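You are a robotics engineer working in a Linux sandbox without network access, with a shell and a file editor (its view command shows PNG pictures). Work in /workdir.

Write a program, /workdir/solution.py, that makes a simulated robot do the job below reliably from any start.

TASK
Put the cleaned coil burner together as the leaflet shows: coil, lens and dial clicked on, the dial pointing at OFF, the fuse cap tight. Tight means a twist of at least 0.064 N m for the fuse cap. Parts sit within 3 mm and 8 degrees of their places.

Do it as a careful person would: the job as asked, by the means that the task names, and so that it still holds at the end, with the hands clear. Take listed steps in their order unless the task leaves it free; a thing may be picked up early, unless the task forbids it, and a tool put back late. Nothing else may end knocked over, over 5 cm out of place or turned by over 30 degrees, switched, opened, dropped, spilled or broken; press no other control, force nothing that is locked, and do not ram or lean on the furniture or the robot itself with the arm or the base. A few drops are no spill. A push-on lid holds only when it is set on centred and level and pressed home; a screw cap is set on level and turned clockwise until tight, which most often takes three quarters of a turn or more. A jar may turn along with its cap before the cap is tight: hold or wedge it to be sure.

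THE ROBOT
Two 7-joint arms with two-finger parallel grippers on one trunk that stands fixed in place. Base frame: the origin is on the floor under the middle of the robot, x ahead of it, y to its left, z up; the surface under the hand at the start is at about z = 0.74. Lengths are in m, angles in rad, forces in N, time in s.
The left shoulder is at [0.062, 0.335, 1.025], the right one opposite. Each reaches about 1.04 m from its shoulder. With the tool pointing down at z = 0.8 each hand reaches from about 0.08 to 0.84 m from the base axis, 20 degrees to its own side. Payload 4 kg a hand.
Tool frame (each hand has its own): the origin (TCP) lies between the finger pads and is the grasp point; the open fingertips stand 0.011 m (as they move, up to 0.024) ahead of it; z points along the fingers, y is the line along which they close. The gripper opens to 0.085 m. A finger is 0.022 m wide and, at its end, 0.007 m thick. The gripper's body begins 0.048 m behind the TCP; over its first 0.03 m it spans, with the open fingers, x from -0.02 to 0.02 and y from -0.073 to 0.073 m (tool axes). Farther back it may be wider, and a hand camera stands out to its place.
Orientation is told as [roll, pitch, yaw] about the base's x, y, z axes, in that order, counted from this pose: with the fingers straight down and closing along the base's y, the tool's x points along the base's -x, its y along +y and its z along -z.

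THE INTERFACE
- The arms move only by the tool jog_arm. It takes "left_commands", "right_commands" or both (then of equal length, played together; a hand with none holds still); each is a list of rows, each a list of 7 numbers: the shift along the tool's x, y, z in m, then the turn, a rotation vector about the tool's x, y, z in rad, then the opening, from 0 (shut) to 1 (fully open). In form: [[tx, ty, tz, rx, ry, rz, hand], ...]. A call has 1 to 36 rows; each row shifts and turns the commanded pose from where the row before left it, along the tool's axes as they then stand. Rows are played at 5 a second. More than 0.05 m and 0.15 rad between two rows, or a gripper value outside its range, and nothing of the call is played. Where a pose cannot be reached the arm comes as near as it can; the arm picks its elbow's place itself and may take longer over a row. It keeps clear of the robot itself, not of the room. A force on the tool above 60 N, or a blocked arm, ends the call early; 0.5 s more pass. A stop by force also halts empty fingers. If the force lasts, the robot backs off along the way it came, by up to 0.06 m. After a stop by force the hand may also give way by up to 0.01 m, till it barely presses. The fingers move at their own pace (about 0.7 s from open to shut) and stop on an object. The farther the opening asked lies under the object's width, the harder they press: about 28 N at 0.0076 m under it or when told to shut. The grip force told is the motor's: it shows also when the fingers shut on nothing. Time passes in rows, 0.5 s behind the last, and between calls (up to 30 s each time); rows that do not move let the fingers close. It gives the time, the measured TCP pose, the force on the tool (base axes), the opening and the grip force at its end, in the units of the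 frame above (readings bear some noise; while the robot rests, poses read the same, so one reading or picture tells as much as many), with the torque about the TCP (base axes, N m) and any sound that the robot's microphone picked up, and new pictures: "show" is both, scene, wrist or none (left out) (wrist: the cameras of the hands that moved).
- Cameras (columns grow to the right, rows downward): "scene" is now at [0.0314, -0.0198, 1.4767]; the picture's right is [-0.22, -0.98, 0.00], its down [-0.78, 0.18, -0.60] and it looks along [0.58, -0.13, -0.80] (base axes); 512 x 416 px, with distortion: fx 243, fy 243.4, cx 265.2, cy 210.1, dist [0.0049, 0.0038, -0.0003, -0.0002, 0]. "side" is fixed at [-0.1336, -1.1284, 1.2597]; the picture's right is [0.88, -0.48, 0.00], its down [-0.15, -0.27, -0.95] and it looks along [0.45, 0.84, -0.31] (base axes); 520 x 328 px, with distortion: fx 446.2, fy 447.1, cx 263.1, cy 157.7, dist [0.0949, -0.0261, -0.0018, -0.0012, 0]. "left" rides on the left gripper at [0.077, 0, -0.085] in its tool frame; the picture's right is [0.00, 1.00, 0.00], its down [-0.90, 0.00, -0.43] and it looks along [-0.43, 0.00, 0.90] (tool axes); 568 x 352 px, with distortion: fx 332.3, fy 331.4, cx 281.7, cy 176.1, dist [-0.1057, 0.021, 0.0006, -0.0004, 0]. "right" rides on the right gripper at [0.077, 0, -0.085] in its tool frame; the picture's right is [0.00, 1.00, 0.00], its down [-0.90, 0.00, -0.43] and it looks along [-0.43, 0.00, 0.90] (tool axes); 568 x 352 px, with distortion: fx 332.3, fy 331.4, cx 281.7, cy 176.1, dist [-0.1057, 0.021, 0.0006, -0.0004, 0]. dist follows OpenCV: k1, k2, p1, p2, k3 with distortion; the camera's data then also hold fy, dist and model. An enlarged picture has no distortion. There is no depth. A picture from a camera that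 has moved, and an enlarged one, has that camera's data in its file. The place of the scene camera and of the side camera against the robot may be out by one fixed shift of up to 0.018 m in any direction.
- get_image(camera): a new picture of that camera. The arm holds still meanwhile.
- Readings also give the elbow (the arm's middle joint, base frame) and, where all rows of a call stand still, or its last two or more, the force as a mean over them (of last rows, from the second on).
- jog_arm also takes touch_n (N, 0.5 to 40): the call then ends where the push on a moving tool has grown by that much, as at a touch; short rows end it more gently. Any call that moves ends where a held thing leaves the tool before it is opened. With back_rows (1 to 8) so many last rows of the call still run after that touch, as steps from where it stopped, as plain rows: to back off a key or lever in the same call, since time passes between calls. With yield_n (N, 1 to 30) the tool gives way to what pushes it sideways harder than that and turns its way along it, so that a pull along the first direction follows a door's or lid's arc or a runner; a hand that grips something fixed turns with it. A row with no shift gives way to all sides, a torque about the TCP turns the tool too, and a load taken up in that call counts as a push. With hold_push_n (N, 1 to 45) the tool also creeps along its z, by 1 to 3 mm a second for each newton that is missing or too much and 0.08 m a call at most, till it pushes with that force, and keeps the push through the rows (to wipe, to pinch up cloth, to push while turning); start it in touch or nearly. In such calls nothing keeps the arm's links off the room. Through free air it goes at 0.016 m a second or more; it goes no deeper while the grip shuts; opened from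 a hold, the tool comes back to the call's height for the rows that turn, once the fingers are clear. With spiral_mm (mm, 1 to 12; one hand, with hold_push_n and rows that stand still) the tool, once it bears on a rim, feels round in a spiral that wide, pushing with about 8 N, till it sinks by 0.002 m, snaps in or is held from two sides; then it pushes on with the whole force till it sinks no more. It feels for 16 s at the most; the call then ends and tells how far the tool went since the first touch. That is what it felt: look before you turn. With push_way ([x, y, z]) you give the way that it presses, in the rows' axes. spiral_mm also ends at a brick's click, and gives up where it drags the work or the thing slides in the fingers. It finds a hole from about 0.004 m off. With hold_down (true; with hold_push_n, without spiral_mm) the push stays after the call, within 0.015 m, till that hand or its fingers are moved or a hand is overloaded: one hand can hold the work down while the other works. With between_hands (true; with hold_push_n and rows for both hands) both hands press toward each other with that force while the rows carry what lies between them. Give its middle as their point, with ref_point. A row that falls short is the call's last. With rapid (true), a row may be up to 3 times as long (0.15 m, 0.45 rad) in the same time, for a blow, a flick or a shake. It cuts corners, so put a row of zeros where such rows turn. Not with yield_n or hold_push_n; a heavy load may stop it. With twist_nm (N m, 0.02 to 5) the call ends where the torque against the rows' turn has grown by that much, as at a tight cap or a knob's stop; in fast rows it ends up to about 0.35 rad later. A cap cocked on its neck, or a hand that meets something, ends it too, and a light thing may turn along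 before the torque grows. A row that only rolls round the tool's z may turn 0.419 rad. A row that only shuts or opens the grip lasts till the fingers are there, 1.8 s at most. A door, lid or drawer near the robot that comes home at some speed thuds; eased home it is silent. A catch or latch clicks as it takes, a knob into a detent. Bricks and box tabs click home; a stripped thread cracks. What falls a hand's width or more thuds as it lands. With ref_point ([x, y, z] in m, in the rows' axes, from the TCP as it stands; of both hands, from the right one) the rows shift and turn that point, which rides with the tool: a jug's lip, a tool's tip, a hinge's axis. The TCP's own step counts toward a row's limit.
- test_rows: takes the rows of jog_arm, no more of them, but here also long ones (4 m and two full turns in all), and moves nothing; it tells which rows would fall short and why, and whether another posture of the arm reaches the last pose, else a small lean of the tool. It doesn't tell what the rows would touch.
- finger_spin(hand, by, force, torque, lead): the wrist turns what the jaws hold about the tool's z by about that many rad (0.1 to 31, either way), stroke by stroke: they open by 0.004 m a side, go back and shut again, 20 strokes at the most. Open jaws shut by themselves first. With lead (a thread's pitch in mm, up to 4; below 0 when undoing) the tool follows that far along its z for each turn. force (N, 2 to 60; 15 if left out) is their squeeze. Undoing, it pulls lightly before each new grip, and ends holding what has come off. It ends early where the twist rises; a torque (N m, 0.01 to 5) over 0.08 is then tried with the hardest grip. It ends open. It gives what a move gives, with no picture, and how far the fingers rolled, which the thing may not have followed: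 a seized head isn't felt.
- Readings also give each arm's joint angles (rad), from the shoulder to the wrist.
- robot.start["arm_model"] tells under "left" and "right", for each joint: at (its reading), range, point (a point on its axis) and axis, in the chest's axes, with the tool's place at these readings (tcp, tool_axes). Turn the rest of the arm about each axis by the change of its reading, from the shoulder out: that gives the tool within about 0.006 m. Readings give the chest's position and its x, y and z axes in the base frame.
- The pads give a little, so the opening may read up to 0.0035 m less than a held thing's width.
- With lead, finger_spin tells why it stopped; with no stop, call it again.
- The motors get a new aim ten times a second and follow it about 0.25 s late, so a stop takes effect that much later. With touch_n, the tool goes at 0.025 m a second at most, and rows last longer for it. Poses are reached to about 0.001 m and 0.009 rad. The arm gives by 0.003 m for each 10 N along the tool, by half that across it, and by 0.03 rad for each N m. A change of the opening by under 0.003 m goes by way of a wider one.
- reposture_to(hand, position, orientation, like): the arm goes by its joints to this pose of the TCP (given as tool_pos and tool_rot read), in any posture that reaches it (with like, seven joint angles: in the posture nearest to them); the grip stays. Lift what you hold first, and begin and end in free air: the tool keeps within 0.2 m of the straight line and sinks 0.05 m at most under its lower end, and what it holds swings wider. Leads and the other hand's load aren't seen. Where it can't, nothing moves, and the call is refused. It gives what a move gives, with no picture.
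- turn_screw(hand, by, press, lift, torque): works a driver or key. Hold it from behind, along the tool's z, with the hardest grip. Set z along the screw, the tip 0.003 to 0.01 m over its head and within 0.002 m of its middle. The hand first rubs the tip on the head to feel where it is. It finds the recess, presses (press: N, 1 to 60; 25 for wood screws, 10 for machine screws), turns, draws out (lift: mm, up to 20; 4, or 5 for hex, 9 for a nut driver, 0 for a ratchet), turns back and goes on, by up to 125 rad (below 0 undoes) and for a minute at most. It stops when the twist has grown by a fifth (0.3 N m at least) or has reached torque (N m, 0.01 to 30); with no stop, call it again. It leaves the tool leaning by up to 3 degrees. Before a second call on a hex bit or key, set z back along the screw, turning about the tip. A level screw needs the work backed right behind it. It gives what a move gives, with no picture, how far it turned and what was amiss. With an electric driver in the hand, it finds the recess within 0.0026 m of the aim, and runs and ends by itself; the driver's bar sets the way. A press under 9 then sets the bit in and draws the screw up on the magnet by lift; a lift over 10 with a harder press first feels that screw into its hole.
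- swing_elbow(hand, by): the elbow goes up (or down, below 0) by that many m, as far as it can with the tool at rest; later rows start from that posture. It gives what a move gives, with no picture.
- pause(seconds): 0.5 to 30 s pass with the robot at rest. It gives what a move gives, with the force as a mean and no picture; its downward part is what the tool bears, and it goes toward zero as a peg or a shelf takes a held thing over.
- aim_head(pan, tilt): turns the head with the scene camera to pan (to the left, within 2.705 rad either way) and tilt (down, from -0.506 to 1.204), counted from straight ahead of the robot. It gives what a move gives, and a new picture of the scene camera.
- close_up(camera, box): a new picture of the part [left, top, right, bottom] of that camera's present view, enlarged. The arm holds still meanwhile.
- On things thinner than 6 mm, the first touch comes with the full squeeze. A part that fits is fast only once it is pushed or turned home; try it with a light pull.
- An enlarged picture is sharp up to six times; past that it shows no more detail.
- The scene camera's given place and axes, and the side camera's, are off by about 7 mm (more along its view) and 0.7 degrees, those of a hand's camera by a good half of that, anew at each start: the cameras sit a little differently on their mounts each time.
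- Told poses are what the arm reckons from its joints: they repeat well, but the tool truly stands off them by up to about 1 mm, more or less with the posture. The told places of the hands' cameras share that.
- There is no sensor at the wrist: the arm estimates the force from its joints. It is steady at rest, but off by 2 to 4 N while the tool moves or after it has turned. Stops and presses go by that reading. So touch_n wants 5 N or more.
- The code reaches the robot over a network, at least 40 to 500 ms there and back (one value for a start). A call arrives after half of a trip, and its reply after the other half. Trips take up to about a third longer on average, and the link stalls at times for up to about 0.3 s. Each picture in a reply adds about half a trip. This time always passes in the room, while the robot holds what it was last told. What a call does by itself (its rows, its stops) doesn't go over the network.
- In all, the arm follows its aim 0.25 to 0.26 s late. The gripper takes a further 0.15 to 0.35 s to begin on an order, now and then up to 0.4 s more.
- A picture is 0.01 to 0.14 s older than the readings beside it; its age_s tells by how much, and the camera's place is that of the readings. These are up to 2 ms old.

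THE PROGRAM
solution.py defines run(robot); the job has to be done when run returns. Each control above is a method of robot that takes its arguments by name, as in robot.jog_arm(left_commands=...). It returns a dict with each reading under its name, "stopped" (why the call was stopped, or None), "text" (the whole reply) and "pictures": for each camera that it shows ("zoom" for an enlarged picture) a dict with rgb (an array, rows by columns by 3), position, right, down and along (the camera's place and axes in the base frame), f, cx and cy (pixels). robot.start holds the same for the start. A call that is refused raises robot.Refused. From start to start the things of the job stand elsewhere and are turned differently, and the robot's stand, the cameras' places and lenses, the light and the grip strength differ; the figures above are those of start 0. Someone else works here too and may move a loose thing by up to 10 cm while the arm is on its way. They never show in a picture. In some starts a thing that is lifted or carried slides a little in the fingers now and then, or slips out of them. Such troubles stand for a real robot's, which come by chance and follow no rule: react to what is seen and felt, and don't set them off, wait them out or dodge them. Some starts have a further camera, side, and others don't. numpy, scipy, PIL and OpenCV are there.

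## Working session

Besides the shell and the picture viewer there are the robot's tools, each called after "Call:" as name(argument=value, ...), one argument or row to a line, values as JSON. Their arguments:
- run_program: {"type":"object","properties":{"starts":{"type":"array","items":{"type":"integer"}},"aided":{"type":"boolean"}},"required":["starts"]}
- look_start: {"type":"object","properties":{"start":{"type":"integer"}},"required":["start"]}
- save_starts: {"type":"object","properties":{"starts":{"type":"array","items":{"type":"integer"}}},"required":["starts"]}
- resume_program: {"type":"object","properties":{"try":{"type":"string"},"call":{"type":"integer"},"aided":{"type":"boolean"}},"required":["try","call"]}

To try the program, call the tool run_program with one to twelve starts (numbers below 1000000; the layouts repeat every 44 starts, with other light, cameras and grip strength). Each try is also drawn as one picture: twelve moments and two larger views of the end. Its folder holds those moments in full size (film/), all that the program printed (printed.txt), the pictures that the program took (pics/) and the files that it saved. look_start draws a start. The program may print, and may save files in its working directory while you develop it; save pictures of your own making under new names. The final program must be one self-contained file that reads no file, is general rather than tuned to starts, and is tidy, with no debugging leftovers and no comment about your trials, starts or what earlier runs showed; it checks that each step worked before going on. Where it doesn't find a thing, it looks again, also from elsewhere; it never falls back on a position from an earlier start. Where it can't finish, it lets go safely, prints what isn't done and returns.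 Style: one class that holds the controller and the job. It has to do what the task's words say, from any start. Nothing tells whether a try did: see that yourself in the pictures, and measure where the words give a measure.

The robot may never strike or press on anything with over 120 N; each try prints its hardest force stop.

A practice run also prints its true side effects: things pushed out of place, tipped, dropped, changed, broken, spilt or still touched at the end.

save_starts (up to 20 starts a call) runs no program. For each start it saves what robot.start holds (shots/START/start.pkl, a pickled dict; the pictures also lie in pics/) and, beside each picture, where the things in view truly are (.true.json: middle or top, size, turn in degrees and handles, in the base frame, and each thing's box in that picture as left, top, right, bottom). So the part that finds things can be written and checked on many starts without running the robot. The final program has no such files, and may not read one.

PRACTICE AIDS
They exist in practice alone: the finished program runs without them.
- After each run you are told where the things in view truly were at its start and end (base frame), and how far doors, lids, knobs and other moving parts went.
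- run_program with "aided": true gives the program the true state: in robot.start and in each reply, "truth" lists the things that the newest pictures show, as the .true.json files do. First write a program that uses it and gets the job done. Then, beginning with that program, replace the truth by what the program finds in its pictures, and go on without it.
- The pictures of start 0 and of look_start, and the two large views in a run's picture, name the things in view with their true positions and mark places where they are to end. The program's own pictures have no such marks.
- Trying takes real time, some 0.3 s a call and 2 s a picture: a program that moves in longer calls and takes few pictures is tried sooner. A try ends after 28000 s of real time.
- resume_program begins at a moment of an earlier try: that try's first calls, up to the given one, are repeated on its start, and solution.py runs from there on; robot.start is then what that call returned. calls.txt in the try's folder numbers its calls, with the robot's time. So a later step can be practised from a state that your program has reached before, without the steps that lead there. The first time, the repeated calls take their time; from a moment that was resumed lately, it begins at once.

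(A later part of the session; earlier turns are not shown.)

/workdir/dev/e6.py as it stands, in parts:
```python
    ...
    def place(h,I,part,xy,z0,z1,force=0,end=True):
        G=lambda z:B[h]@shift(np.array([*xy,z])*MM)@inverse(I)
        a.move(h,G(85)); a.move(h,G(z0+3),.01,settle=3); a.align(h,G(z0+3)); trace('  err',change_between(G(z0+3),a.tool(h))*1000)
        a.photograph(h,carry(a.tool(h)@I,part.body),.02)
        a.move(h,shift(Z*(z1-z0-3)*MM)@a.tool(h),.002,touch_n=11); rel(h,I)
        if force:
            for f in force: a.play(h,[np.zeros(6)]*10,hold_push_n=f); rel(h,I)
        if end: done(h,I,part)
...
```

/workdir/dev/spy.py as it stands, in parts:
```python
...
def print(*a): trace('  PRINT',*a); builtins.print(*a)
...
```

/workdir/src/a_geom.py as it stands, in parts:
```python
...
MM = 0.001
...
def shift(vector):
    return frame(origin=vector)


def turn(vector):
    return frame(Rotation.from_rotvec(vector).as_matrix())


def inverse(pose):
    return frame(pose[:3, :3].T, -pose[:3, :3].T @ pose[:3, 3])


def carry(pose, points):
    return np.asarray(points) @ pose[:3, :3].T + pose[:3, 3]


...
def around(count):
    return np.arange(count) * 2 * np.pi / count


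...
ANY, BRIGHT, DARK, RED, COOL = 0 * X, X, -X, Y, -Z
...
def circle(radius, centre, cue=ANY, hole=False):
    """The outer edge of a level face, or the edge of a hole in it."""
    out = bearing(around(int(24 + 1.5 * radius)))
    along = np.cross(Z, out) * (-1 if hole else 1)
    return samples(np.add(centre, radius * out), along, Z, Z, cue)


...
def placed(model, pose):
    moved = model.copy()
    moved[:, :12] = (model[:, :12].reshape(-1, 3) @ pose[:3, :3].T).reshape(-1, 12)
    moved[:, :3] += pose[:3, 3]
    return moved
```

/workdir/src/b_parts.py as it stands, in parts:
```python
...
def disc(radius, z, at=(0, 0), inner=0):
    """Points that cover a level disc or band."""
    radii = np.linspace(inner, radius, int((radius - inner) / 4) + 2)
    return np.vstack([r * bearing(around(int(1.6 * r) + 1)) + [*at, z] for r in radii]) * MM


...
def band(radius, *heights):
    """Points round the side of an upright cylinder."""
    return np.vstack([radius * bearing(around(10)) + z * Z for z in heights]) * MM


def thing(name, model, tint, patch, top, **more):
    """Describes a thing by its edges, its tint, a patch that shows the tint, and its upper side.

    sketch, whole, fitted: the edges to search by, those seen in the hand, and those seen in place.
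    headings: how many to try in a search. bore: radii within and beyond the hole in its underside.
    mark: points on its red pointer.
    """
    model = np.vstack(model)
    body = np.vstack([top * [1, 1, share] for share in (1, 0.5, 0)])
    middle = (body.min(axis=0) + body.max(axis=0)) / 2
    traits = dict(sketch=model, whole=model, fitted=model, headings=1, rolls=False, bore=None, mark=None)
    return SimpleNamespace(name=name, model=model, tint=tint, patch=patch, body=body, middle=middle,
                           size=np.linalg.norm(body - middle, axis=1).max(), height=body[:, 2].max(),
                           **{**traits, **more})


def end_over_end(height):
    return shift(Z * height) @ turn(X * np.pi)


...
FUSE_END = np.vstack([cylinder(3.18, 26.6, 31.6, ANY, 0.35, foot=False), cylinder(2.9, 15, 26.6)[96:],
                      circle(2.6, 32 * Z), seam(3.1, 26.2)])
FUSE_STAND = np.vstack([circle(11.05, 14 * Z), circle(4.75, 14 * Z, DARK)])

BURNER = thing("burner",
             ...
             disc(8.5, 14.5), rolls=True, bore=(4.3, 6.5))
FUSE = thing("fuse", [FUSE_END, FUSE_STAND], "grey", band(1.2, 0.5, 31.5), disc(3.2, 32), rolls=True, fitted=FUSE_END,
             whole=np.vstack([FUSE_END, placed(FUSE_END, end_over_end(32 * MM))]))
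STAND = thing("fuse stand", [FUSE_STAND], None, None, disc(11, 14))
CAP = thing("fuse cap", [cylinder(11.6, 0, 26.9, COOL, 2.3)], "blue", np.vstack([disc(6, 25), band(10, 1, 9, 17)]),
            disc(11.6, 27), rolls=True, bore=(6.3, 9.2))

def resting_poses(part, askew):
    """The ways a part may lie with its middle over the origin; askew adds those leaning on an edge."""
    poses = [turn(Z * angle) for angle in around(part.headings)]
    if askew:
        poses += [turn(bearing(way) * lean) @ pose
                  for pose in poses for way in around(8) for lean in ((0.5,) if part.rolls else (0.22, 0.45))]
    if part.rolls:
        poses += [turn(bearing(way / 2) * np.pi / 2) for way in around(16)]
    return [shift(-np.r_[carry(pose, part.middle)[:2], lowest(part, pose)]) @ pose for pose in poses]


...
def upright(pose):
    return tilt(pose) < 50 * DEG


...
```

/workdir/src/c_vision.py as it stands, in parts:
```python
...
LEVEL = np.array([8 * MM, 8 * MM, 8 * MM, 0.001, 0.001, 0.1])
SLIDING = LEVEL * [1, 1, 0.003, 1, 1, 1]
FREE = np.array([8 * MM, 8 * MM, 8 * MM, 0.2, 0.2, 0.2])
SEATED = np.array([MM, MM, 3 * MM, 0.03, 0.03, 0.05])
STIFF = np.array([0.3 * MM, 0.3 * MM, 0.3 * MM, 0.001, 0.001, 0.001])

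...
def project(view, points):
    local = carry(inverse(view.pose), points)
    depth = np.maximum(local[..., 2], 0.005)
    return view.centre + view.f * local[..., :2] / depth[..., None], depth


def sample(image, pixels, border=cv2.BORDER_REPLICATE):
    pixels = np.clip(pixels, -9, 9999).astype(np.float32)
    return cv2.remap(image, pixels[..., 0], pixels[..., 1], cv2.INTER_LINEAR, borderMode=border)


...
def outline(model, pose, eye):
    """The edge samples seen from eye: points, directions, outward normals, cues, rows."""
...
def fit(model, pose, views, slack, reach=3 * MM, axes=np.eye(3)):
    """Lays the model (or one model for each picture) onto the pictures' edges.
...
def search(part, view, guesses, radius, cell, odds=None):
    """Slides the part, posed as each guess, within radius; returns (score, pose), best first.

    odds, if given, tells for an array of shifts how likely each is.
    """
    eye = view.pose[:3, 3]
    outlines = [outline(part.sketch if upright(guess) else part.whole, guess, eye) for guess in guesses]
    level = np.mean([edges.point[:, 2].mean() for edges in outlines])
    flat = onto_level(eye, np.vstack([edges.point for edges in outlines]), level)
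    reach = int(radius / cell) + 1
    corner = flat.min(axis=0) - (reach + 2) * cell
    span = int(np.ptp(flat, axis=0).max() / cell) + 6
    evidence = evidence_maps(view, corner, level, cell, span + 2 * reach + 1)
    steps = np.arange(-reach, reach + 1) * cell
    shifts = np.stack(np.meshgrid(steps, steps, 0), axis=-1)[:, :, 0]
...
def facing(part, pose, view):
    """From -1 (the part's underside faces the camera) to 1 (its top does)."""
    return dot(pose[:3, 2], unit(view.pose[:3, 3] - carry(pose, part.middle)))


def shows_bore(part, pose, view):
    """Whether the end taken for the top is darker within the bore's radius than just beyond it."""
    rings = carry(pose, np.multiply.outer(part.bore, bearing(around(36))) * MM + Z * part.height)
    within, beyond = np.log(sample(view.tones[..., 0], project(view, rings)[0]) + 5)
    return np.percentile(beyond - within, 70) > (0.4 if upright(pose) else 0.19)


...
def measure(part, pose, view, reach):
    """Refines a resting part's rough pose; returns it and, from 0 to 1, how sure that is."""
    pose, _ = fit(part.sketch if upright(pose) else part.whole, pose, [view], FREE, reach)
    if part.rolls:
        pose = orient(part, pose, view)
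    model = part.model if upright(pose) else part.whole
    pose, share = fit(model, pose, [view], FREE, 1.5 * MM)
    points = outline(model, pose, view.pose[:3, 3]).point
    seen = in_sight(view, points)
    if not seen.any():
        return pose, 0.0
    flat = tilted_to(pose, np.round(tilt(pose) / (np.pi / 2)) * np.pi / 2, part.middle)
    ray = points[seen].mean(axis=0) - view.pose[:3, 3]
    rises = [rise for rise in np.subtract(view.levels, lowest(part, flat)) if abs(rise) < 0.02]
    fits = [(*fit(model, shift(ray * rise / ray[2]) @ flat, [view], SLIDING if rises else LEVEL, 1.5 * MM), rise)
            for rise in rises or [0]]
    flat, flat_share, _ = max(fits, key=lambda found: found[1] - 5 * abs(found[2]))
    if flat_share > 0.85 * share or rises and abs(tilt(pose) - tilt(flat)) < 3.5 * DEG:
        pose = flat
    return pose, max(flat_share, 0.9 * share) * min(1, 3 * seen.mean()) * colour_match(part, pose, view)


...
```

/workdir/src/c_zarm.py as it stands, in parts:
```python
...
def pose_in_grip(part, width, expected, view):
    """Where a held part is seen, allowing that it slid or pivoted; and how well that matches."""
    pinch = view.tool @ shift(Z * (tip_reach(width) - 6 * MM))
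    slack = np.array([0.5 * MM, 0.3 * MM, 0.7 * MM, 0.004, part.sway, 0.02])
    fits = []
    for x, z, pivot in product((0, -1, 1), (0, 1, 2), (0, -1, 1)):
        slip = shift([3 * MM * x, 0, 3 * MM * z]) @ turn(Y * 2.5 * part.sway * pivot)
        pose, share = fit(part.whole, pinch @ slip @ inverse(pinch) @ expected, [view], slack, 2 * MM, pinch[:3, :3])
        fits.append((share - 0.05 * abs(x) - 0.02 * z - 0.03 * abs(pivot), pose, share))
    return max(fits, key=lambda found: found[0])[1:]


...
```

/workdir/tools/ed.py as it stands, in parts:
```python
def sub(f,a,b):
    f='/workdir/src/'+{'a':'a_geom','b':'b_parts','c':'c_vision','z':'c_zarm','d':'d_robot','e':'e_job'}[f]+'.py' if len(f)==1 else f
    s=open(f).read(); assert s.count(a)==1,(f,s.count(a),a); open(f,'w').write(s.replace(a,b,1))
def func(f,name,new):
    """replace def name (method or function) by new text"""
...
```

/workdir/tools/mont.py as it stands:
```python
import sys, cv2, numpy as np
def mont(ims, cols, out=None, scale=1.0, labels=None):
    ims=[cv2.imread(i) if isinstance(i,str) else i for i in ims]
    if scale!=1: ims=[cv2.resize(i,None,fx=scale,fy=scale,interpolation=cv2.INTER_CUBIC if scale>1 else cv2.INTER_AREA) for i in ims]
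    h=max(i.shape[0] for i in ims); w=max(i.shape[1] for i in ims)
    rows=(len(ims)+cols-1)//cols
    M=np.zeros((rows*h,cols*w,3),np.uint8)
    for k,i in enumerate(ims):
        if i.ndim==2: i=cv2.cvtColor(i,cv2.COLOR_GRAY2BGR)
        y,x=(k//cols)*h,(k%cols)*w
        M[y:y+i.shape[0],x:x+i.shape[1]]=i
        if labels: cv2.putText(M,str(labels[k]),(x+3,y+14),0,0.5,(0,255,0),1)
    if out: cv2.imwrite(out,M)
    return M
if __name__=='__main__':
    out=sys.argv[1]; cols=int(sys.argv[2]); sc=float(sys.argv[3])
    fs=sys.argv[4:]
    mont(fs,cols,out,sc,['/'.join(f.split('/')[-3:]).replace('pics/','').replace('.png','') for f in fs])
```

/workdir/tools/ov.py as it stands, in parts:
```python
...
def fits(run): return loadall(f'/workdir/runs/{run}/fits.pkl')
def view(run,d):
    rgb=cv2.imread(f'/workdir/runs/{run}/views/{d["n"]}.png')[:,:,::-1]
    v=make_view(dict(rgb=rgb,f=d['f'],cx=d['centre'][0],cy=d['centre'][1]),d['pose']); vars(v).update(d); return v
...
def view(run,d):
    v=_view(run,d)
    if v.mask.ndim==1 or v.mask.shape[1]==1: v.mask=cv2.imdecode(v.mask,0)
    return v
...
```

```bash
cd /workdir && cat dev/spy.py dev/only.py dev/drop.py dev/cfg.py; cat tools/b.sh tools/ed.py tools/s.sh tools/g.sh
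```

```text
# ---- development logging
import pickle, builtins, traceback, sys, time, os
np.set_printoptions(precision=2,suppress=True,linewidth=200)
def trace(*a):
    with open('trace.txt','a') as f: builtins.print(*a,file=f)
def ps(T): return 'None' if T is None else f"[{T[0,3]*1000:.1f} {T[1,3]*1000:.1f} {T[2,3]*1000:.1f} h{heading(T)/DEG:.1f} t{tilt(T)/DEG:.1f}]"
TRUTH={}; STATE=SimpleNamespace(n=0,k=0)
def terr(part,T):
    t=TRUTH.get({'burner':'coil burner'}.get(part.name,part.name))
    if t is None or T is None: return '-'
    m=part.middle+(np.array([-2.3,-2.2,.5])*MM if part is COIL else 0)
    e=(carry(T,m)-t['centre'])*1000
    return f"err({e[0]:.1f} {e[1]:.1f} {e[2]:.1f} t{t['tilt']}"+(f" h{wrap(heading(T)-(t['yaw']+90)*DEG)/DEG:.0f}" if part.headings>1 or part is DIAL else '')+')'
class Spy:
    def __init__(s,r): s.r=r; s.start=r.start; s.Refused=r.Refused; s.see(r.start); os.makedirs('views',exist_ok=True)
    def see(s,r):
        for t in r.get('truth') or []:
            o=TRUTH.get(t['name']); TRUTH[t['name']]=t
            if o and (np.abs(np.subtract(o['centre'],t['centre'])).max()>.0011 or abs(o.get('tilt',0)-t.get('tilt',0))>1 or abs(o.get('yaw',0)-t.get('yaw',0))>1): trace('      TRUTH',t['name'],t['centre'],t.get('yaw'),t.get('tilt'),t.get('foot_top_z'))
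    def __getattr__(s,name):
        def f(**kw):
            who='<'.join(x.name for x in traceback.extract_stack()[::-1][1:10] if x.name not in('act','play','move','run','job','f','<module>','<lambda>','<listcomp>','<genexpr>','main','assemble','w','_run_code','_run_module_as_main'))[:30]
            try: r=getattr(s.r,name)(**kw)
            except s.r.Refused as e: trace('REFUSED',name,str(kw)[:200],e); raise
            STATE.n+=1; s.see(r)
            h=kw.get('hand') or next((h for h in HANDS if h+'_commands' in kw),None) or getattr(s.__dict__.get('last'),'h',None)
            if h and h+'_tool_pos' in r:
                s.last=SimpleNamespace(h=h); STATE.k=max(STATE.k,r['left_elbow'][1])
                extra=[l for l in r['text'].split('\n') if not l.startswith(('left_','right_','chest','head','clock','left joints','right joints'))]
                o={k:v for k,v in kw.items() if 'commands' not in k and k not in('hand','position','orientation','like')}
                trace(STATE.n,who,f"t{r['clock']}",h[0],np.round(np.array(r[h+'_tool_pos'])*1000,1).tolist(),r[h+'_tool_rot'],'F',r[h+'_wrist_force'],'o',r[h+'_opening'],r[h+'_grasp_force'],'q',np.round(r[h+'_joint angles'],1)[2:].tolist()+[round(r[h+'_elbow'][1],2)],o or '',str(extra or r['stopped'] or '').replace("the force on the tool changed by as much as was asked; the commanded pose now lies on the row's line, as far along as the tool got",'TOUCH'))
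            else: trace(STATE.n,who,name,kw.get('camera',''),r['text'][:300].replace('\n',' | ') if name=='test_rows' else '')
            return r
        return f
_mv=make_view
def make_view(picture,pose):
    v=_mv(picture,pose); v.n=STATE.n; cv2.imwrite(f'views/{v.n}.png',np.asarray(picture['rgb'])[:,:,::-1]); return v
def vd(v): return {k:(cv2.imencode('.png',x)[1] if k=='mask' else x) for k,x in vars(v).items() if k not in('rgb','tones')}
def dump(kind,**kw):
    with open('log.pkl','ab') as f: pickle.dump(dict(kind=kind,n=STATE.n,truth=dict(TRUTH),**kw),f)
_rec=recognise
def recognise(part,guess,view):
    t=time.time(); r=_rec(part,guess,view); trace('  REC',view.n,part.name,ps(r[0]),f'{r[1]:.2f}',terr(part,r[0]),f'{time.time()-t:.1f}s'); dump('rec',part=part.name,guess=guess,view=vd(view),out=r); return r
_cand=BurnerAssembly.candidates
def w(self,part,view,spot,radius,on_top=False):
    dump('cand',part=part.name,view=vd(view),spot=spot,radius=radius,places=dict(self.places)); return _cand(self,part,view,spot,radius,on_top)
BurnerAssembly.candidates=w
_dis=distinct
def distinct(part,found,count):
    r=_dis(part,found,count)
    if count<=3: trace('  CAND',part.name,*[f"{s:.2f} {terr(part,p)}" for s,p in r])
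    return r
_fit=fit; LAST=[]
def fit(model,pose,views,slack,reach=3*MM,axes=np.eye(3)):
    r=_fit(model,pose,views,slack,reach,axes); LAST.append((pose,views[0],r)); del LAST[:-40]; return r
def hook(name,after):
    g=getattr(BurnerAssembly,name)
    def w(self,*a,**k):
        LAST.clear(); r=None; t=time.time()
        try: r=g(self,*a,**k); return r
        finally:
            try: after(self,r,time.time()-t,*a)
            except Exception as e: trace('hook',name,repr(e))
    setattr(BurnerAssembly,name,w)
def h_grip(s,r,dt):
    p=s.held.part; e,v,o=LAST[0]; T=v.tool@inverse(s.held.grip); d=change_between(inverse(v.tool)@e,inverse(s.held.grip))*1000
    trace('  GRIP',v.n,p.name,f'{o[1]:.2f}/{max(x[2][1] for x in LAST):.2f}',np.round(d,1).tolist(),terr(p,T)); dump('grip',part=p.name,guess=e,view=vd(v),out=(T,o[1]))
def h_burner(s,r,dt):
    e,v,o=LAST[-1]; trace('  BURN',v.n,f'{o[1]:.2f}',terr(BURNER,o[0])); dump('burner',part='burner',guess=e,view=vd(v),out=o)
def h_sits(s,r,dt,p):
    e,v,o=next((x for x in LAST if x[2][0] is r),max(LAST,key=lambda x:x[2][1])); trace('  SITS',v.n,p.name,bool(s.is_home(p,r)),f'{o[1]:.2f}',ps(inverse(s.burner@p.seat)@o[0]),'seat',terr(p,s.burner@p.seat)); dump('sits',part=p.name,guess=s.burner@p.seat,view=vd(v),out=o)
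def h_plan(s,r,dt,p):
    trace('  PLAN',p.name,*([r.hand,f'cost {r.cost:.2f} seat {r.to_seat}']+[f'yaw {hand_yaw(T):.2f} tilt {np.pi-tilt(T):.2f}' for T in (r.origin@r.grip,r.goal@r.grip)] if r else ['none']),f'{dt:.1f}s')
hook('sight_grip',h_grip); hook('sight_burner',h_burner); hook('seen_on_seat',h_sits); hook('plan',h_plan)
hook('push_tray',lambda s,r,dt,t: trace('  PUSH',f'{t*1000:.0f} ok {r} slid {(LAST[-1][2][0][:3,3]-LAST[0][2][0][:3,3])*1000} {LAST[-1][2][1]:.2f}',ps(inverse(s.burner)@s.load),terr(TRAY,s.load)))
hook('lower_on',lambda s,r,dt: trace('  LOWERED',s.held.part.name,ps(inverse(s.burner)@s.load),'snap',s.snapped))
_mea=measure
def measure(part,pose,view,reach):
    r=_mea(part,pose,view,reach)
    if sys._getframe(1).f_code.co_name in('pick','hover'): trace('  HOVER',view.n,part.name,f'{r[1]:.2f}',f't{tilt(r[0])/DEG:.0f}',terr(part,r[0])); dump('hover',part=part.name,guess=pose,view=vd(view),out=r)
    return r
def print(*a): trace('  PRINT',*a); builtins.print(*a)
def final():
    b=TRUTH.get('coil burner')
    if b:
        B=shift([*b['centre'][:2],b['foot_top_z'][0]])@turn(Z*(b['yaw']+90)*DEG)
        trace('  FINAL',*[p.name.split()[-1]+terr(p,B@p.seat)[3:] for p in PARTS],f"elbow {STATE.k-b['centre'][1]:.2f}")
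def run(robot):
    try: BurnerAssembly(Spy(robot)).assemble()
    except Exception: trace('  CRASH',traceback.format_exc()); raise
    final()
_sf=BurnerAssembly.sight_fingers
def w(self):
    r=_sf(self); trace('  CAL',self.hand,f'{r[1]:.2f}',change_between(np.eye(4),r[0])*1000); return r
BurnerAssembly.sight_fingers=w

# dev: fit only some parts, chosen by start number
N=int(os.getcwd().rsplit('start',1)[1].split('_')[0].split('/')[0])
_inst=BurnerAssembly.install
def w(self,part):
    if part.name.split()[-1] in ONLY.get(N,ONLY.get(None,'bowl ring coil tray dial lens fuse cap')).split(): _inst(self,part)
BurnerAssembly.install=w
_cs=BurnerAssembly.check_seats
BurnerAssembly.check_seats=lambda s,parts: _cs(s,parts) if len(parts)==1 else []

# dev: lose a part on purpose to practise recovery. DROP={start:{part:[(x,y,height,lean),...]}} in the burner's frame
_carry=BurnerAssembly.carry_to
def w(self,goal,height):
    todo=DROP.get(N,{}).get(self.held.part.name.split()[-1])
    if not todo: return _carry(self,goal,height)
    x,y,h,lean=todo.pop(0); part,grip=self.held.part,self.held.grip
    spot=carry(self.burner,[x,y,0])
    yaw=hand_yaw(self.tool) if abs(lean)<.5 else -1.3
    tool=hand_pose(spot,yaw,lean); tool=shift((spot-carry(tool@inverse(grip),part.middle))*[1,1,0]+Z*(self.ground+h-lowest(part,tool@inverse(grip))))@tool
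    self.move(self.lifted(part,self.tool,grip),self.lifted(part,tool,grip),tool,step=.02)
    self.set_jaw(self.opening+.012); self.play([STILL]*3)
    self.places[part.name]=self.load; self.held=None
    self.move(self.raised(self.tool)); trace('  DROPPED',part.name)
    raise RuntimeError('dropped on purpose')
BurnerAssembly.carry_to=w
_strain=strain
def strain(hand,pose): return _strain(hand,pose)+(2 if hand=='left' and STATE.right else 0)
_plan=BurnerAssembly.plan
def w(self,part):
    STATE.right=bool(DROP.get(N,{}).get(part.name.split()[-1]))
    try: return _plan(self,part)
    finally: STATE.right=False
BurnerAssembly.plan=w; STATE.right=False
# slip: each part once, at a random moment of its carry
_carry2=BurnerAssembly.carry_to; RNG=np.random.default_rng(N+SEED); SLIPPED=set()
def w(self,goal,height):
    part,grip=self.held.part,self.held.grip
    if part.name.split()[-1] not in SLIP.get(N,'') or part.name in SLIPPED: return _carry2(self,goal,height)
    SLIPPED.add(part.name)
    rows=self.rows_to([self.lifted(part,self.tool,grip),self.lifted(part,goal@grip,grip)],.02,.14)
    k=int(len(rows)*RNG.uniform(.3,1.05)); self.play(rows[:k]); self.set_jaw(self.opening+.005); self.set_jaw(0)
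    trace('  DROPPED',part.name,k,len(rows))
    raise RuntimeError('slipped on purpose')
BurnerAssembly.carry_to=w
ONLY={7:'bowl ring dial lens fuse'}
DROP={7:{'dial':[(-.16,.02,.012,1.3)],'lens':[(-.15,.05,.015,1.3)],'fuse':[(-.135,-.075,.03,.45)]}}
ALL='bowl ring coil tray dial lens fuse cap'
SLIP={4:ALL,6:ALL,8:ALL,11:ALL}; SEED=0
#!/bin/sh
cd /workdir; cat src/[a-z]_*.py dev/spy.py "$@" > solution.py; python3 -m pyflakes solution.py 2>/dev/null | grep -v redefinition; python3 -c "import ast;ast.parse(open('/workdir/solution.py').read())"; date
def sub(f,a,b):
    f='/workdir/src/'+{'a':'a_geom','b':'b_parts','c':'c_vision','z':'c_zarm','d':'d_robot','e':'e_job'}[f]+'.py' if len(f)==1 else f
    s=open(f).read(); assert s.count(a)==1,(f,s.count(a),a); open(f,'w').write(s.replace(a,b,1))
def func(f,name,new):
    """replace def name (method or function) by new text"""
    import re
    f='/workdir/src/'+{'a':'a_geom','b':'b_parts','c':'c_vision','z':'c_zarm','d':'d_robot','e':'e_job'}[f]+'.py'
    L=open(f).read().split('\n'); i=next(k for k,l in enumerate(L) if re.match(r' *def '+name+r'\(',l)); ind=len(L[i])-len(L[i].lstrip())
    j=i+1
    while j<len(L) and (not L[j].strip() or len(L[j])-len(L[j].lstrip())>ind): j+=1
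    while not L[j-1].strip(): j-=1
    if not new.strip():
        while j<len(L) and not L[j].strip(): j+=1
        L[i:j]=[]
    else: L[i:j]=new.strip('\n').split('\n')
    open(f,'w').write('\n'.join(L))
#!/bin/sh
# s.sh run from to  : compact trace between call numbers
awk -v a=$2 -v b=$3 '/^[0-9]/{n=$1} n>=a&&n<=b' runs/$1/trace.txt | grep -v "close_up\|test_rows  every" | grep -v "${4:-ZZZZ}" | sed -E "s/^([0-9]+ [a-z_]+(<[a-z_]+)?)[^ ]*/\1/; s/\{'touch_n': ([0-9]+)\}/T\1/; s/stopped in row ([0-9]+) \([a-z ]*\): /r\1 /; s/, /,/g; s/^ +TRUTH/   T/" | { if [ -z "$Q" ]; then sed 's/ q \[[^]]*\]//'; else cat; fi; } | cut -c1-${W:-200}
#!/bin/sh
# g.sh run part [tags] : tagged lines of one part
awk '/^[0-9]/{n=$1} /^  /{print n,$0}' runs/$1/trace.txt | grep -E "^[0-9]+ +(${3:-REC|HOVER|PLAN|PRINT|GRIP|LOWERED|SITS|DROPPED|TRUTH})" | grep -E "$2" | sed -E 's/ +/ /g; s/TRUTH/T/; s/, /,/g; s/(REC|HOVER|GRIP|SITS) [0-9]+/\1/; s/ [0-9.]+s$//; s/(heat|heating|crumb|lamp|drip|trim) //' | cut -c1-${W:-150}
```

```bash
cd /workdir && cat tools/ov.py tools/v1.py tools/t8.py; ls runs | tail -20; cp -r src src_bak_015
```

```text
import sys,pickle,glob,os
sys.path.insert(0,'/workdir/tools')
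from mont import mont
exec(''.join(open(f).read() for f in sorted(glob.glob('/workdir/src/[a-z]_*.py'))))
np.set_printoptions(precision=2,suppress=True,linewidth=200)
def ps(T): return f"[{T[0,3]*1000:.1f} {T[1,3]*1000:.1f} {T[2,3]*1000:.1f} h{heading(T)/DEG:.1f} t{tilt(T)/DEG:.1f}]"
def loadall(f):
    out=[]
    with open(f,'rb') as fh:
        while True:
            try: out.append(pickle.load(fh))
            except EOFError: return out
def fits(run): return loadall(f'/workdir/runs/{run}/fits.pkl')
def view(run,d):
    rgb=cv2.imread(f'/workdir/runs/{run}/views/{d["n"]}.png')[:,:,::-1]
    v=make_view(dict(rgb=rgb,f=d['f'],cx=d['centre'][0],cy=d['centre'][1]),d['pose']); vars(v).update(d); return v
def draw(v,model,pose,im=None,col=(0,255,0)):
    im=np.ascontiguousarray(v.rgb[:,:,::-1].astype(np.uint8)) if im is None else im
    e=outline(model,pose,v.pose[:3,3]); p=project(v,e.point[in_sight(v,e.point)])[0]
    for x,y in p: im[int(round(y)),int(round(x))]=col
    return im
def log(run): return loadall(f'/workdir/runs/{run}/log.pkl')
_view=view
def view(run,d):
    v=_view(run,d)
    if v.mask.ndim==1 or v.mask.shape[1]==1: v.mask=cv2.imdecode(v.mask,0)
    return v
BY={p.name:p for p in PARTS+(BURNER,)}
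def tr(e,name): return e['truth'].get({'burner':'coil burner'}.get(name,name))
def crop(v,pt,r,size=200):
    p,d=project(v,np.array(pt,float)); R=v.f*r/d; M=np.array([[size/2/R,0,size/2-p[0]*size/2/R],[0,size/2/R,size/2-p[1]*size/2/R]])
    return cv2.warpAffine(np.ascontiguousarray(v.rgb[:,:,::-1].astype(np.uint8)),M,(size,size),flags=cv2.INTER_CUBIC)
def terr(e,T):
    part=BY[e['part']]; t=tr(e,part.name)
    if t is None: return np.zeros(3)*np.nan
    return (carry(T,part.middle+(np.array([-2.3,-1.2,.5])*MM if part is COIL else 0))-t['centre'])*1000
def runs(pat): return sorted(os.path.basename(p) for p in glob.glob('/workdir/runs/'+pat))
# v1.py run:n run:n ...  -> v/a.png with the fitted outline
exec(open('/workdir/tools/ov.py').read())
ims=[]; L={}
for a in sys.argv[1:]:
    run,n=a.split(':'); L.setdefault(run,log(run))
    es=[e for e in L[run] if e['view']['n']==int(n) and 'out' in e]
    if es: e=es[-1]; v=view(run,e['view']); p=BY[e['part']]; im=draw(v,{'grip':p.whole,'sits':p.fitted}.get(e['kind'],p.model if upright(e['out'][0]) else p.whole),e['out'][0])
    else: im=cv2.imread(f'/workdir/runs/{run}/views/{n}.png')
    im=cv2.resize(im,(568,352)) if im.shape[1]!=568 else im
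    cv2.putText(im,a,(4,14),0,.45,(0,255,255)); ims.append(im)
if len(ims)%2 and len(ims)>1: ims.append(ims[0]*0)
cv2.imwrite('/workdir/v/a.png',np.vstack([np.hstack(ims[i:i+2]) for i in range(0,len(ims),2)]))
# re-run recognise / measure on all logged true sightings
exec(open('/workdir/tools/ov.py').read())
from collections import defaultdict
S=defaultdict(list); F=defaultdict(list)
for run in runs(sys.argv[1]):
    cnt=defaultdict(int)
    for e in log(run):
        if e['kind'] not in('rec','hover') or (len(sys.argv)>2 and e['part'].split()[-1] not in sys.argv[2:]): continue
        p=BY[e['part']]; true=np.abs(terr(e,e['guess'])[:2]).max()<18
        cnt[p.name,true]+=1
        if cnt[p.name,true]>8 or p is BURNER: continue
        v=view(run,e['view'])
        if not v.levels: v.levels=[.75] if p is FUSE and upright(e['guess']) else [.75,.74]
        T,s=recognise(p,e['guess'],v) if e['kind']=='rec' else measure(p,e['guess'],v,2.5*MM)
        er=terr(e,T); (S if true else F)[p.name,e['kind']].append(s)
        if true and (np.abs(er).max()>2.5 or s<.7): print(run,v.n,e['kind'],p.name,f'{s:.2f}',er,round(tilt(T)/DEG),tr(e,p.name)['tilt'],f"was {e['out'][1]:.2f}",terr(e,e['out'][0]))
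for k in sorted(S): print(k,len(S[k]),np.percentile(S[k],[0,10,50]),'false',len(F[k]),np.sort(F[k])[-3:])
011_start3
012_start10
012_start14
012_start16
012_start18
012_start19
012_start2
013_start14
013_start16
013_start2
013_start5
013_start7
014_start14
014_start16
014_start7
015_start11
015_start4
015_start6
015_start7
015_start8
```

```bash
cd /workdir && tools/g.sh 015_start4 'tray' 'REC|HOVER|PLAN|PRINT|DROPPED|TRUTH' | head -40; ls runs/015_start4 runs/015_start4/film
```

```text
201 REC tray [260.1 -237.4 749.9 h-73.8 t0.0] 0.89 err(-0.2 -0.5 -0.1 t0 h0)
202 PLAN tray right cost 1.91 seat False yaw -2.86 tilt 0.22 yaw -1.57 tilt 0.22
206 HOVER tray 0.84 t0 err(0.3 -0.5 -0.1 t0 h0)
208 T tray [0.315,-0.221,0.842] -164.0 0 [0.83,0.854]
209 T tray [0.308,-0.24,0.762] -148.0 0 [0.75,0.774]
211 DROPPED tray 5 16
211 PRINT The tray: slipped on purpose.
227 REC tray [259.1 -270.2 749.8 h-57.8 t0.0] 0.96 err(-0.7 0.2 -0.2 t0 h0)
228 PLAN tray right cost 2.12 seat False yaw -2.58 tilt 0.22 yaw -1.57 tilt 0.22
232 HOVER tray 0.81 t0 err(-0.5 -0.2 -0.2 t0 h0)
234 PRINT The tray: the fingers met something on their way down.
250 REC tray [258.7 -270.5 749.7 h-57.8 t0.0] 0.84 err(-1.0 -0.1 -0.3 t0 h0)
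251 PLAN tray right cost 2.28 seat False yaw -2.58 tilt 0.22 yaw -1.57 tilt 0.22
255 HOVER tray 0.73 t0 err(-0.9 -0.3 -0.3 t0 h0)
257 PRINT The tray: the fingers met something on their way down.
273 REC tray [258.9 -270.2 749.7 h-57.8 t0.0] 0.98 err(-0.9 0.1 -0.3 t0 h0)
274 PLAN tray right cost 2.08 seat False yaw -2.58 tilt 0.22 yaw -1.57 tilt 0.22
278 HOVER tray 0.79 t0 err(-0.9 -0.4 -0.3 t0 h0)
280 PRINT The tray: the fingers met something on their way down.
296 REC tray [258.7 -270.6 750.1 h-57.8 t0.0] 0.84 err(-1.0 -0.2 0.1 t0 h0)
297 PLAN tray right cost 2.20 seat False yaw -2.58 tilt 0.45 yaw -1.57 tilt 0.45
301 HOVER tray 0.74 t0 err(-0.7 -0.2 0.1 t0 h0)
302 T tray [0.308,-0.24,0.763] -149.0 2 [0.748,0.777]
303 T tray [0.463,-0.156,0.842] -91.0 2 [0.828,0.856]
305 T tray [0.463,-0.156,0.77] -91.0 2 [0.756,0.784]
306 T tray [0.463,-0.156,0.763] -91.0 1 [0.75,0.777]
324 REC tray [461.0 -213.7 749.8 h-0.8 t0.0] 0.97 err(-1.2 -0.7 -0.2 t0 h0)
325 PLAN tray right cost 0.47 seat True yaw -1.59 tilt 0.22 yaw -1.57 tilt 0.22
329 HOVER tray 0.99 t0 err(-1.0 -0.4 -0.3 t0 h0)
331 T tray [0.476,-0.101,0.842] -90.0 0 [0.829,0.854]
333 T tray [0.476,-0.101,0.776] -90.0 0 [0.763,0.788]
337 T tray [0.476,-0.076,0.775] -90.0 0 [0.763,0.788]
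340 T tray [0.476,-0.044,0.776] -90.0 0 [0.764,0.788]
343 T tray [0.476,-0.009,0.776] -90.0 0 [0.763,0.788]
346 T tray [0.476,0.021,0.775] -90.0 0 [0.762,0.787]
348 T tray [0.476,0.021,0.773] -90.0 0 [0.761,0.785]
runs/015_start4:
calls.txt
film
film.png
log.pkl
pics
printed.txt
solution.py
trace.txt
views

runs/015_start4/film:
00_0s.png
01_36s.png
02_104s.png
03_148s.png
04_236s.png
05_336s.png
06_513s.png
07_708s.png
08_876s.png
09_1030s.png
10_1270s.png
11_1468s.png
```

```bash
cd /workdir && Q=1 W=230 tools/s.sh 015_start4 228 236; python3 - <<'E'
import cv2,numpy as np
a=cv2.imread('runs/015_start4/film/05_336s.png'); b=cv2.imread('runs/015_start4/views/226.png'); c=cv2.imread('shots/4/pics/000_scene.png') 
print(a.shape,b.shape,None if c is None else c.shape)
ims=[x for x in (a,b,c) if x is not None]
cv2.imwrite('v/a.png',np.hstack([cv2.resize(x,(int(x.shape[1]*400/x.shape[0]),400)) for x in ims]))
E
```

```text
  PLAN crumb tray right cost 2.12 seat False yaw -2.58 tilt 0.22 yaw -1.57 tilt 0.22 1.4s
229 pick<try_to_fit t430.0 r [259.0,-270.4,824.7] [0.002,-0.215,-2.581] F [0.2,-1.4,0.1] o 0.0509 0.0 q [-0.2,2.4,0.2,0.6,-0.0,-0.31]  
230 advance<pick t432.0 r [259.9,-270.6,809.1] [0.002,-0.216,-2.581] F [-0.2,0.9,0.5] o 0.0509 0.0 q [-0.2,2.4,0.2,0.6,-0.0,-0.3] T11 
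231 pick<try_to_fit t433.5 r [259.2,-269.6,808.4] [0.002,-0.215,-2.581] F [0.6,0.4,0.2] o 0.0509 0.0 q [-0.2,2.4,0.2,0.6,-0.0,-0.3]  
  HOVER 232 crumb tray 0.81 t0 err(-0.5 -0.2 -0.2 t0 h0)
233 advance<pick t436.7 r [259.6,-270.5,791.9] [0.009,-0.217,-2.583] F [0.0,1.1,1.1] o 0.0512 0.9 q [-0.2,2.4,0.3,0.5,-0.1,-0.29] T11 ["r7 TOUCH"]
234 advance<pick t438.2 r [260.3,-270.2,791.4] [0.005,-0.225,-2.583] F [0.0,-0.3,1.9] o 0.0512 0.2 q [-0.2,2.4,0.3,0.5,-0.1,-0.29] T11 ["r3 TOUCH"]
  PRINT The crumb tray: the fingers met something on their way down.
235 set_jaw<release t439.5 r [259.1,-270.2,791.4] [0.003,-0.224,-2.583] F [0.3,-1.1,-0.4] o 0.0509 0.0 q [-0.2,2.4,0.3,0.5,-0.1,-0.29]  
236 release<let_go t441.6 r [259.6,-270.4,900.1] [0.004,-0.22,-2.583] F [0.1,-0.3,-1.2] o 0.0509 0.0 q [-0.3,2.3,0.1,0.9,0.1,-0.33]  
(400, 640, 3) (351, 568, 3) (416, 512, 3)
```

View /workdir/v/a.png

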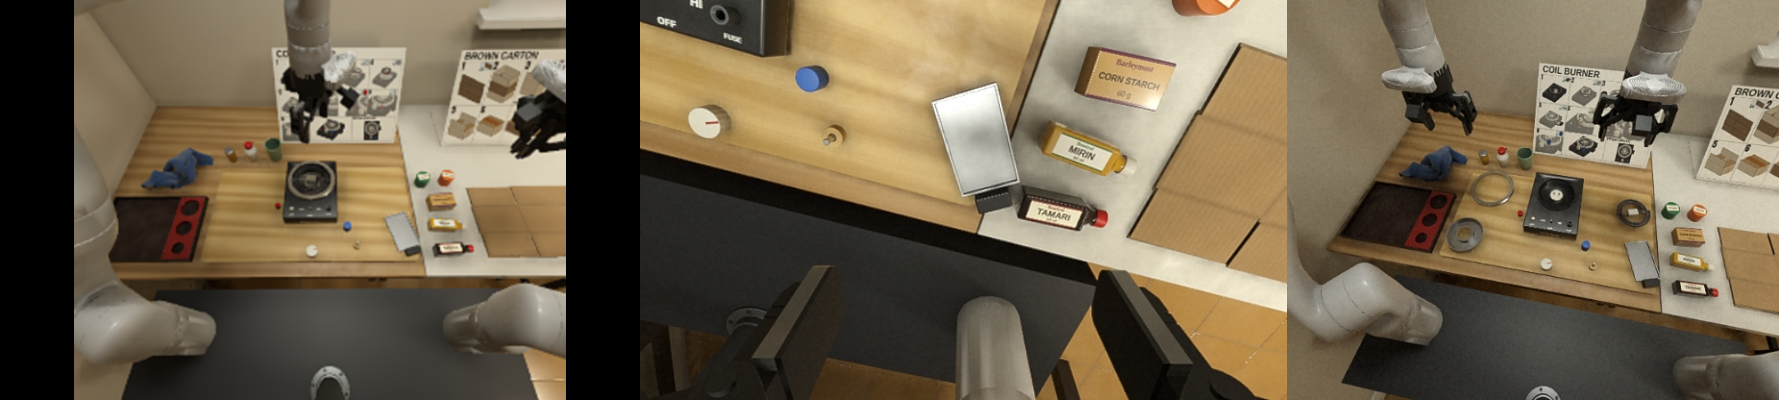

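```bash
cd /workdir && cat > /tmp/e1.py <<'E'
exec(open('/workdir/tools/ed.py').read())
# ---- parts: the stand is a guise of the fuse
sub('b','''    sketch, whole, fitted: the edges to search by, those seen in the hand, and those seen in place.
''','''    sketch, fitted: the edges to search by, and those seen in place.
''')
sub('b','dict(sketch=model, whole=model, fitted=model,','dict(sketch=model, fitted=model,')
sub('b','''FUSE_STAND = np.vstack([circle(11.05, 14 * Z), circle(4.75, 14 * Z, DARK)])
''','')
sub('b','''FUSE = thing("fuse", [FUSE_END, FUSE_STAND], "grey", band(1.2, 0.5, 31.5), disc(3.2, 32), rolls=True, fitted=FUSE_END,
             whole=np.vstack([FUSE_END, placed(FUSE_END, end_over_end(32 * MM))]))
STAND = thing("fuse stand", [FUSE_STAND], None, None, disc(11, 14))
''','''FUSE = thing("fuse", [FUSE_END, placed(FUSE_END, end_over_end(32 * MM))],
             "grey", band(1.2, 0.5, 31.5), disc(3.2, 32), rolls=True, fitted=FUSE_END)
STAND = thing("fuse stand", [FUSE_END, circle(11.05, 14 * Z), circle(4.75, 14 * Z, DARK)],
              "grey", band(1.2, 31.5), disc(11, 14))
''')
sub('b','''def resting_poses(part, askew):''','''def guises(part):
    """What a part may look like: the fuse is found in its stand, or bare."""
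    return (STAND, FUSE) if part is FUSE else (part,)


def resting_poses(part, askew):''')
sub('c','outlines = [outline(part.sketch if upright(guess) else part.whole, guess, eye) for guess in guesses]','outlines = [outline(part.sketch, guess, eye) for guess in guesses]')
func('c','orient','''
def by_its_mark(part, pose, view):
    """The pose spun until the part's mark lies on the red in the picture; None if no mark shows."""
    spun = [pose @ turn(Z * angle) for angle in around(120)]
    pixels = project(view, [carry(guess, part.mark) for guess in spun])[0]
    redness = np.log(sample(view.rgb, pixels) + 15).mean(axis=1) @ [1, -1, 0]
    return spun[redness.argmax()] if redness.max() - np.median(redness) > 0.2 else None


def with_true_spin(part, pose, view):
    """The pose, with the spin of a marked part measured anew."""
    spun = None if part.mark is None or facing(part, pose, view) < 0.35 else by_its_mark(part, pose, view)
    return pose if spun is None else fit(part.model, spun, [view], SPINNING, MM, spun[:3, :3])[0]


def orient(part, pose, view):
    """Finds which way a round part's mark points, and tells its ends apart if one of them is in view."""
    flip = end_over_end(part.height)
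    if abs(facing(part, pose, view)) < 0.35:
        return pose
    pose = pose if facing(part, pose, view) > 0 else pose @ flip
    if part.mark is not None:
        spun = by_its_mark(part, pose, view)
        return pose @ flip if spun is None else spun
    return pose @ flip if part.bore and shows_bore(part, pose, view) else pose
''')
sub('c','''STIFF = np.array([0.3 * MM, 0.3 * MM, 0.3 * MM, 0.001, 0.001, 0.001])''','''SPINNING = np.array([0.1 * MM, 0.1 * MM, 0.1 * MM, 0.001, 0.001, 0.1])''')
sub('c','''    pose, _ = fit(part.sketch if upright(pose) else part.whole, pose, [view], FREE, reach)''','''    pose, _ = fit(part.sketch, pose, [view], FREE, reach)''')
sub('c','''    model = part.model if upright(pose) else part.whole
    pose, share = fit(model, pose, [view], FREE, 1.5 * MM)
    points = outline(model, pose, view.pose[:3, 3]).point''','''    pose, share = fit(part.model, pose, [view], FREE, 1.5 * MM)
    points = outline(part.model, pose, view.pose[:3, 3]).point''')
sub('c','''    fits = [(*fit(model, shift(ray * rise / ray[2]) @ flat, [view], SLIDING if rises else LEVEL, 1.5 * MM), rise)''','''    fits = [(*fit(part.model, shift(ray * rise / ray[2]) @ flat, [view], SLIDING if rises else LEVEL, 1.5 * MM), rise)''')
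sub('z','''        pose, share = fit(part.whole, pinch @ slip @ inverse(pinch) @ expected, [view], slack, 2 * MM, pinch[:3, :3])
        fits.append((share - 0.05 * abs(x) - 0.02 * z - 0.03 * abs(pivot), pose, share))
    return max(fits, key=lambda found: found[0])[1:]''','''        pose, share = fit(part.model, pinch @ slip @ inverse(pinch) @ expected, [view], slack, 2 * MM, pinch[:3, :3])
        fits.append((share - 0.05 * abs(x) - 0.02 * z - 0.03 * abs(pivot), pose, share))
    _, pose, share = max(fits, key=lambda found: found[0])
    return with_true_spin(part, pose, view), share''')
E
python3 /tmp/e1.py; grep -n "STIFF\|whole" src/*.py; sed -i 's/p\.whole/p.model/g' tools/*.py
tools/g.sh 015_start7 'dial' 'REC|HOVER|PLAN|PRINT|DROPPED|GRIP' | head -50
```

```text
83 REC dial [450.6 57.6 749.6 h126.9 t0.0] 0.96 err(-1.4 0.6 -0.7 t0 h-0)
93 PLAN dial right cost 0.35 seat True yaw -0.53 tilt 0.00 yaw -2.75 tilt 0.00
97 HOVER dial 0.84 t0 err(0.3 -1.0 -0.7 t0 h2)
104 DROPPED dial
104 PRINT The dial: dropped on purpose.
116 REC dial [465.5 65.8 765.1 h5.1 t90.0] 0.75 err(-1.4 0.5 -0.9 t90 h-91)
117 PLAN dial left cost 3.01 seat False yaw -3.05 tilt 0.00 yaw -2.66 tilt 0.00
121 HOVER dial 0.82 t90 err(-2.4 -0.2 -0.8 t90 h-92)
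126 GRIP dial 0.67/0.95 [-2.7,-0.2,1.6,-0.6,-99.4,-18.8] err(-2.5 -0.0 -2.3 t90 h-90)
142 REC dial [510.1 -100.4 773.8 h26.6 t94.8] 0.68 err(1.3 0.9 7.0 t90 h90)
143 PLAN dial right cost 2.15 seat False yaw -1.12 tilt 0.00 yaw -1.12 tilt 0.00
147 HOVER dial 0.78 t90 err(-0.6 -0.8 -0.8 t90 h91)
148 PLAN dial right cost 2.10 seat False yaw 2.05 tilt 0.00 yaw 2.05 tilt 0.00
152 HOVER dial 0.80 t90 err(-0.7 -0.1 -0.8 t90 h89)
156 GRIP dial 0.56/0.67 [-1.4,-0.0,1.0,-0.1,80.1,0.6] err(-0.2 0.9 -0.6 t90 h90)
176 REC dial [468.7 -124.0 771.8 h17.7 t95.7] 0.58 err(5.4 0.7 4.9 t90 h-99)
177 REC dial [518.0 -236.3 765.1 h67.1 t90.0] 0.84 err(61.0 -106.1 -0.9 t90 h-50)
178 PLAN dial right cost 5.13 seat False yaw 2.74 tilt 0.00 yaw 3.13 tilt 0.00
182 HOVER dial 0.39 t90 err(61.6 -106.0 -0.9 t90 h-49)
183 REC dial [532.6 -237.4 765.0 h1.0 t90.0] 0.32 err(66.8 -113.2 -1.0 t90 h-116)
183 PRINT The dial: it no longer lies where it was seen.
199 REC dial [516.5 -229.8 781.9 h54.4 t84.5] 0.75 err(59.4 -99.5 16.8 t90 h-63)
200 PLAN dial right cost 3.35 seat False yaw 2.75 tilt 0.48 yaw -1.57 tilt 0.99
204 HOVER dial 0.12 t90 err(35.8 -87.3 -1.0 t90 h-49)
205 REC dial [535.3 -254.4 781.5 h-14.3 t103.3] 0.33 err(71.2 -111.1 13.2 t90 h-131)
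205 PRINT The dial: it no longer lies where it was seen.
221 REC dial [460.4 -125.9 765.1 h-152.1 t90.0] 0.71 err(-1.1 -0.5 -0.9 t90 h91)
222 PLAN dial right cost 2.39 seat False yaw 2.06 tilt 0.00 yaw 2.06 tilt 0.00
226 HOVER dial 0.81 t90 err(-0.8 -0.3 -0.9 t90 h91)
230 GRIP dial 0.77/0.77 [0.2,0.0,-1.1,0.4,11.4,-6.1] err(-0.3 -0.5 -0.2 t90 h89)
249 REC dial [492.9 -106.7 757.6 h25.5 t98.2] 0.74 err(-3.1 -0.4 -9.8 t90 h-93)
250 PLAN dial right cost 3.33 seat False yaw 2.00 tilt 0.48 yaw -3.11 tilt 1.09
254 HOVER dial 0.55 t60 err(-0.0 -2.6 -8.4 t90 h-86)
255 PLAN dial right cost 0.74 seat False yaw -1.07 tilt 0.48 yaw -1.47 tilt 0.57
259 HOVER dial 0.48 t90 err(-3.6 6.5 -1.0 t90 h-86)
260 REC dial [502.3 -111.5 755.0 h4.8 t81.4] 0.53 err(3.2 -6.1 -9.5 t90 h-113)
260 PRINT The dial: it no longer lies where it was seen.
276 REC dial [495.7 -106.7 764.8 h26.7 t90.0] 0.85 err(0.1 -0.4 -1.2 t90 h-91)
277 PLAN dial right cost 2.16 seat False yaw -1.10 tilt 0.00 yaw -1.10 tilt 0.00
281 HOVER dial 0.80 t90 err(0.6 -1.5 -1.1 t90 h-90)
286 GRIP dial 0.90/0.91 [0.5,0.1,-1.1,-0.0,30.0,0.2] err(0.2 -0.8 -0.1 t90 h-89)
305 REC dial [485.1 -111.8 764.8 h26.5 t90.0] 0.80 err(-0.6 -0.5 -1.2 t90 h-90)
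306 PLAN dial right cost 2.38 seat False yaw -1.11 tilt 0.25 yaw -1.11 tilt 0.25
310 HOVER dial 0.74 t90 err(0.1 -1.2 -1.2 t90 h-91)
314 GRIP dial 0.60/0.74 [1.8,-0.0,-1.3,0.0,-47.1,2.5] err(0.1 0.1 0.6 t90 h-91)
334 REC dial [495.0 -106.8 765.0 h28.0 t90.0] 0.83 err(0.6 -0.4 -1.0 t90 h-89)
335 PLAN dial right cost 2.18 seat False yaw 2.06 tilt 0.00 yaw 2.06 tilt 0.00
339 HOVER dial 0.82 t90 err(0.3 0.5 -0.9 t90 h91)
344 GRIP dial 0.54/0.54 [0.1,-0.1,-0.1,0.0,15.7,-8.6] err(-0.1 -0.4 -0.2 t90 h-90)
363 REC dial [496.1 -108.1 765.0 h28.0 t90.0] 0.84 err(-0.3 -0.7 -0.0 t90 h-90)
```

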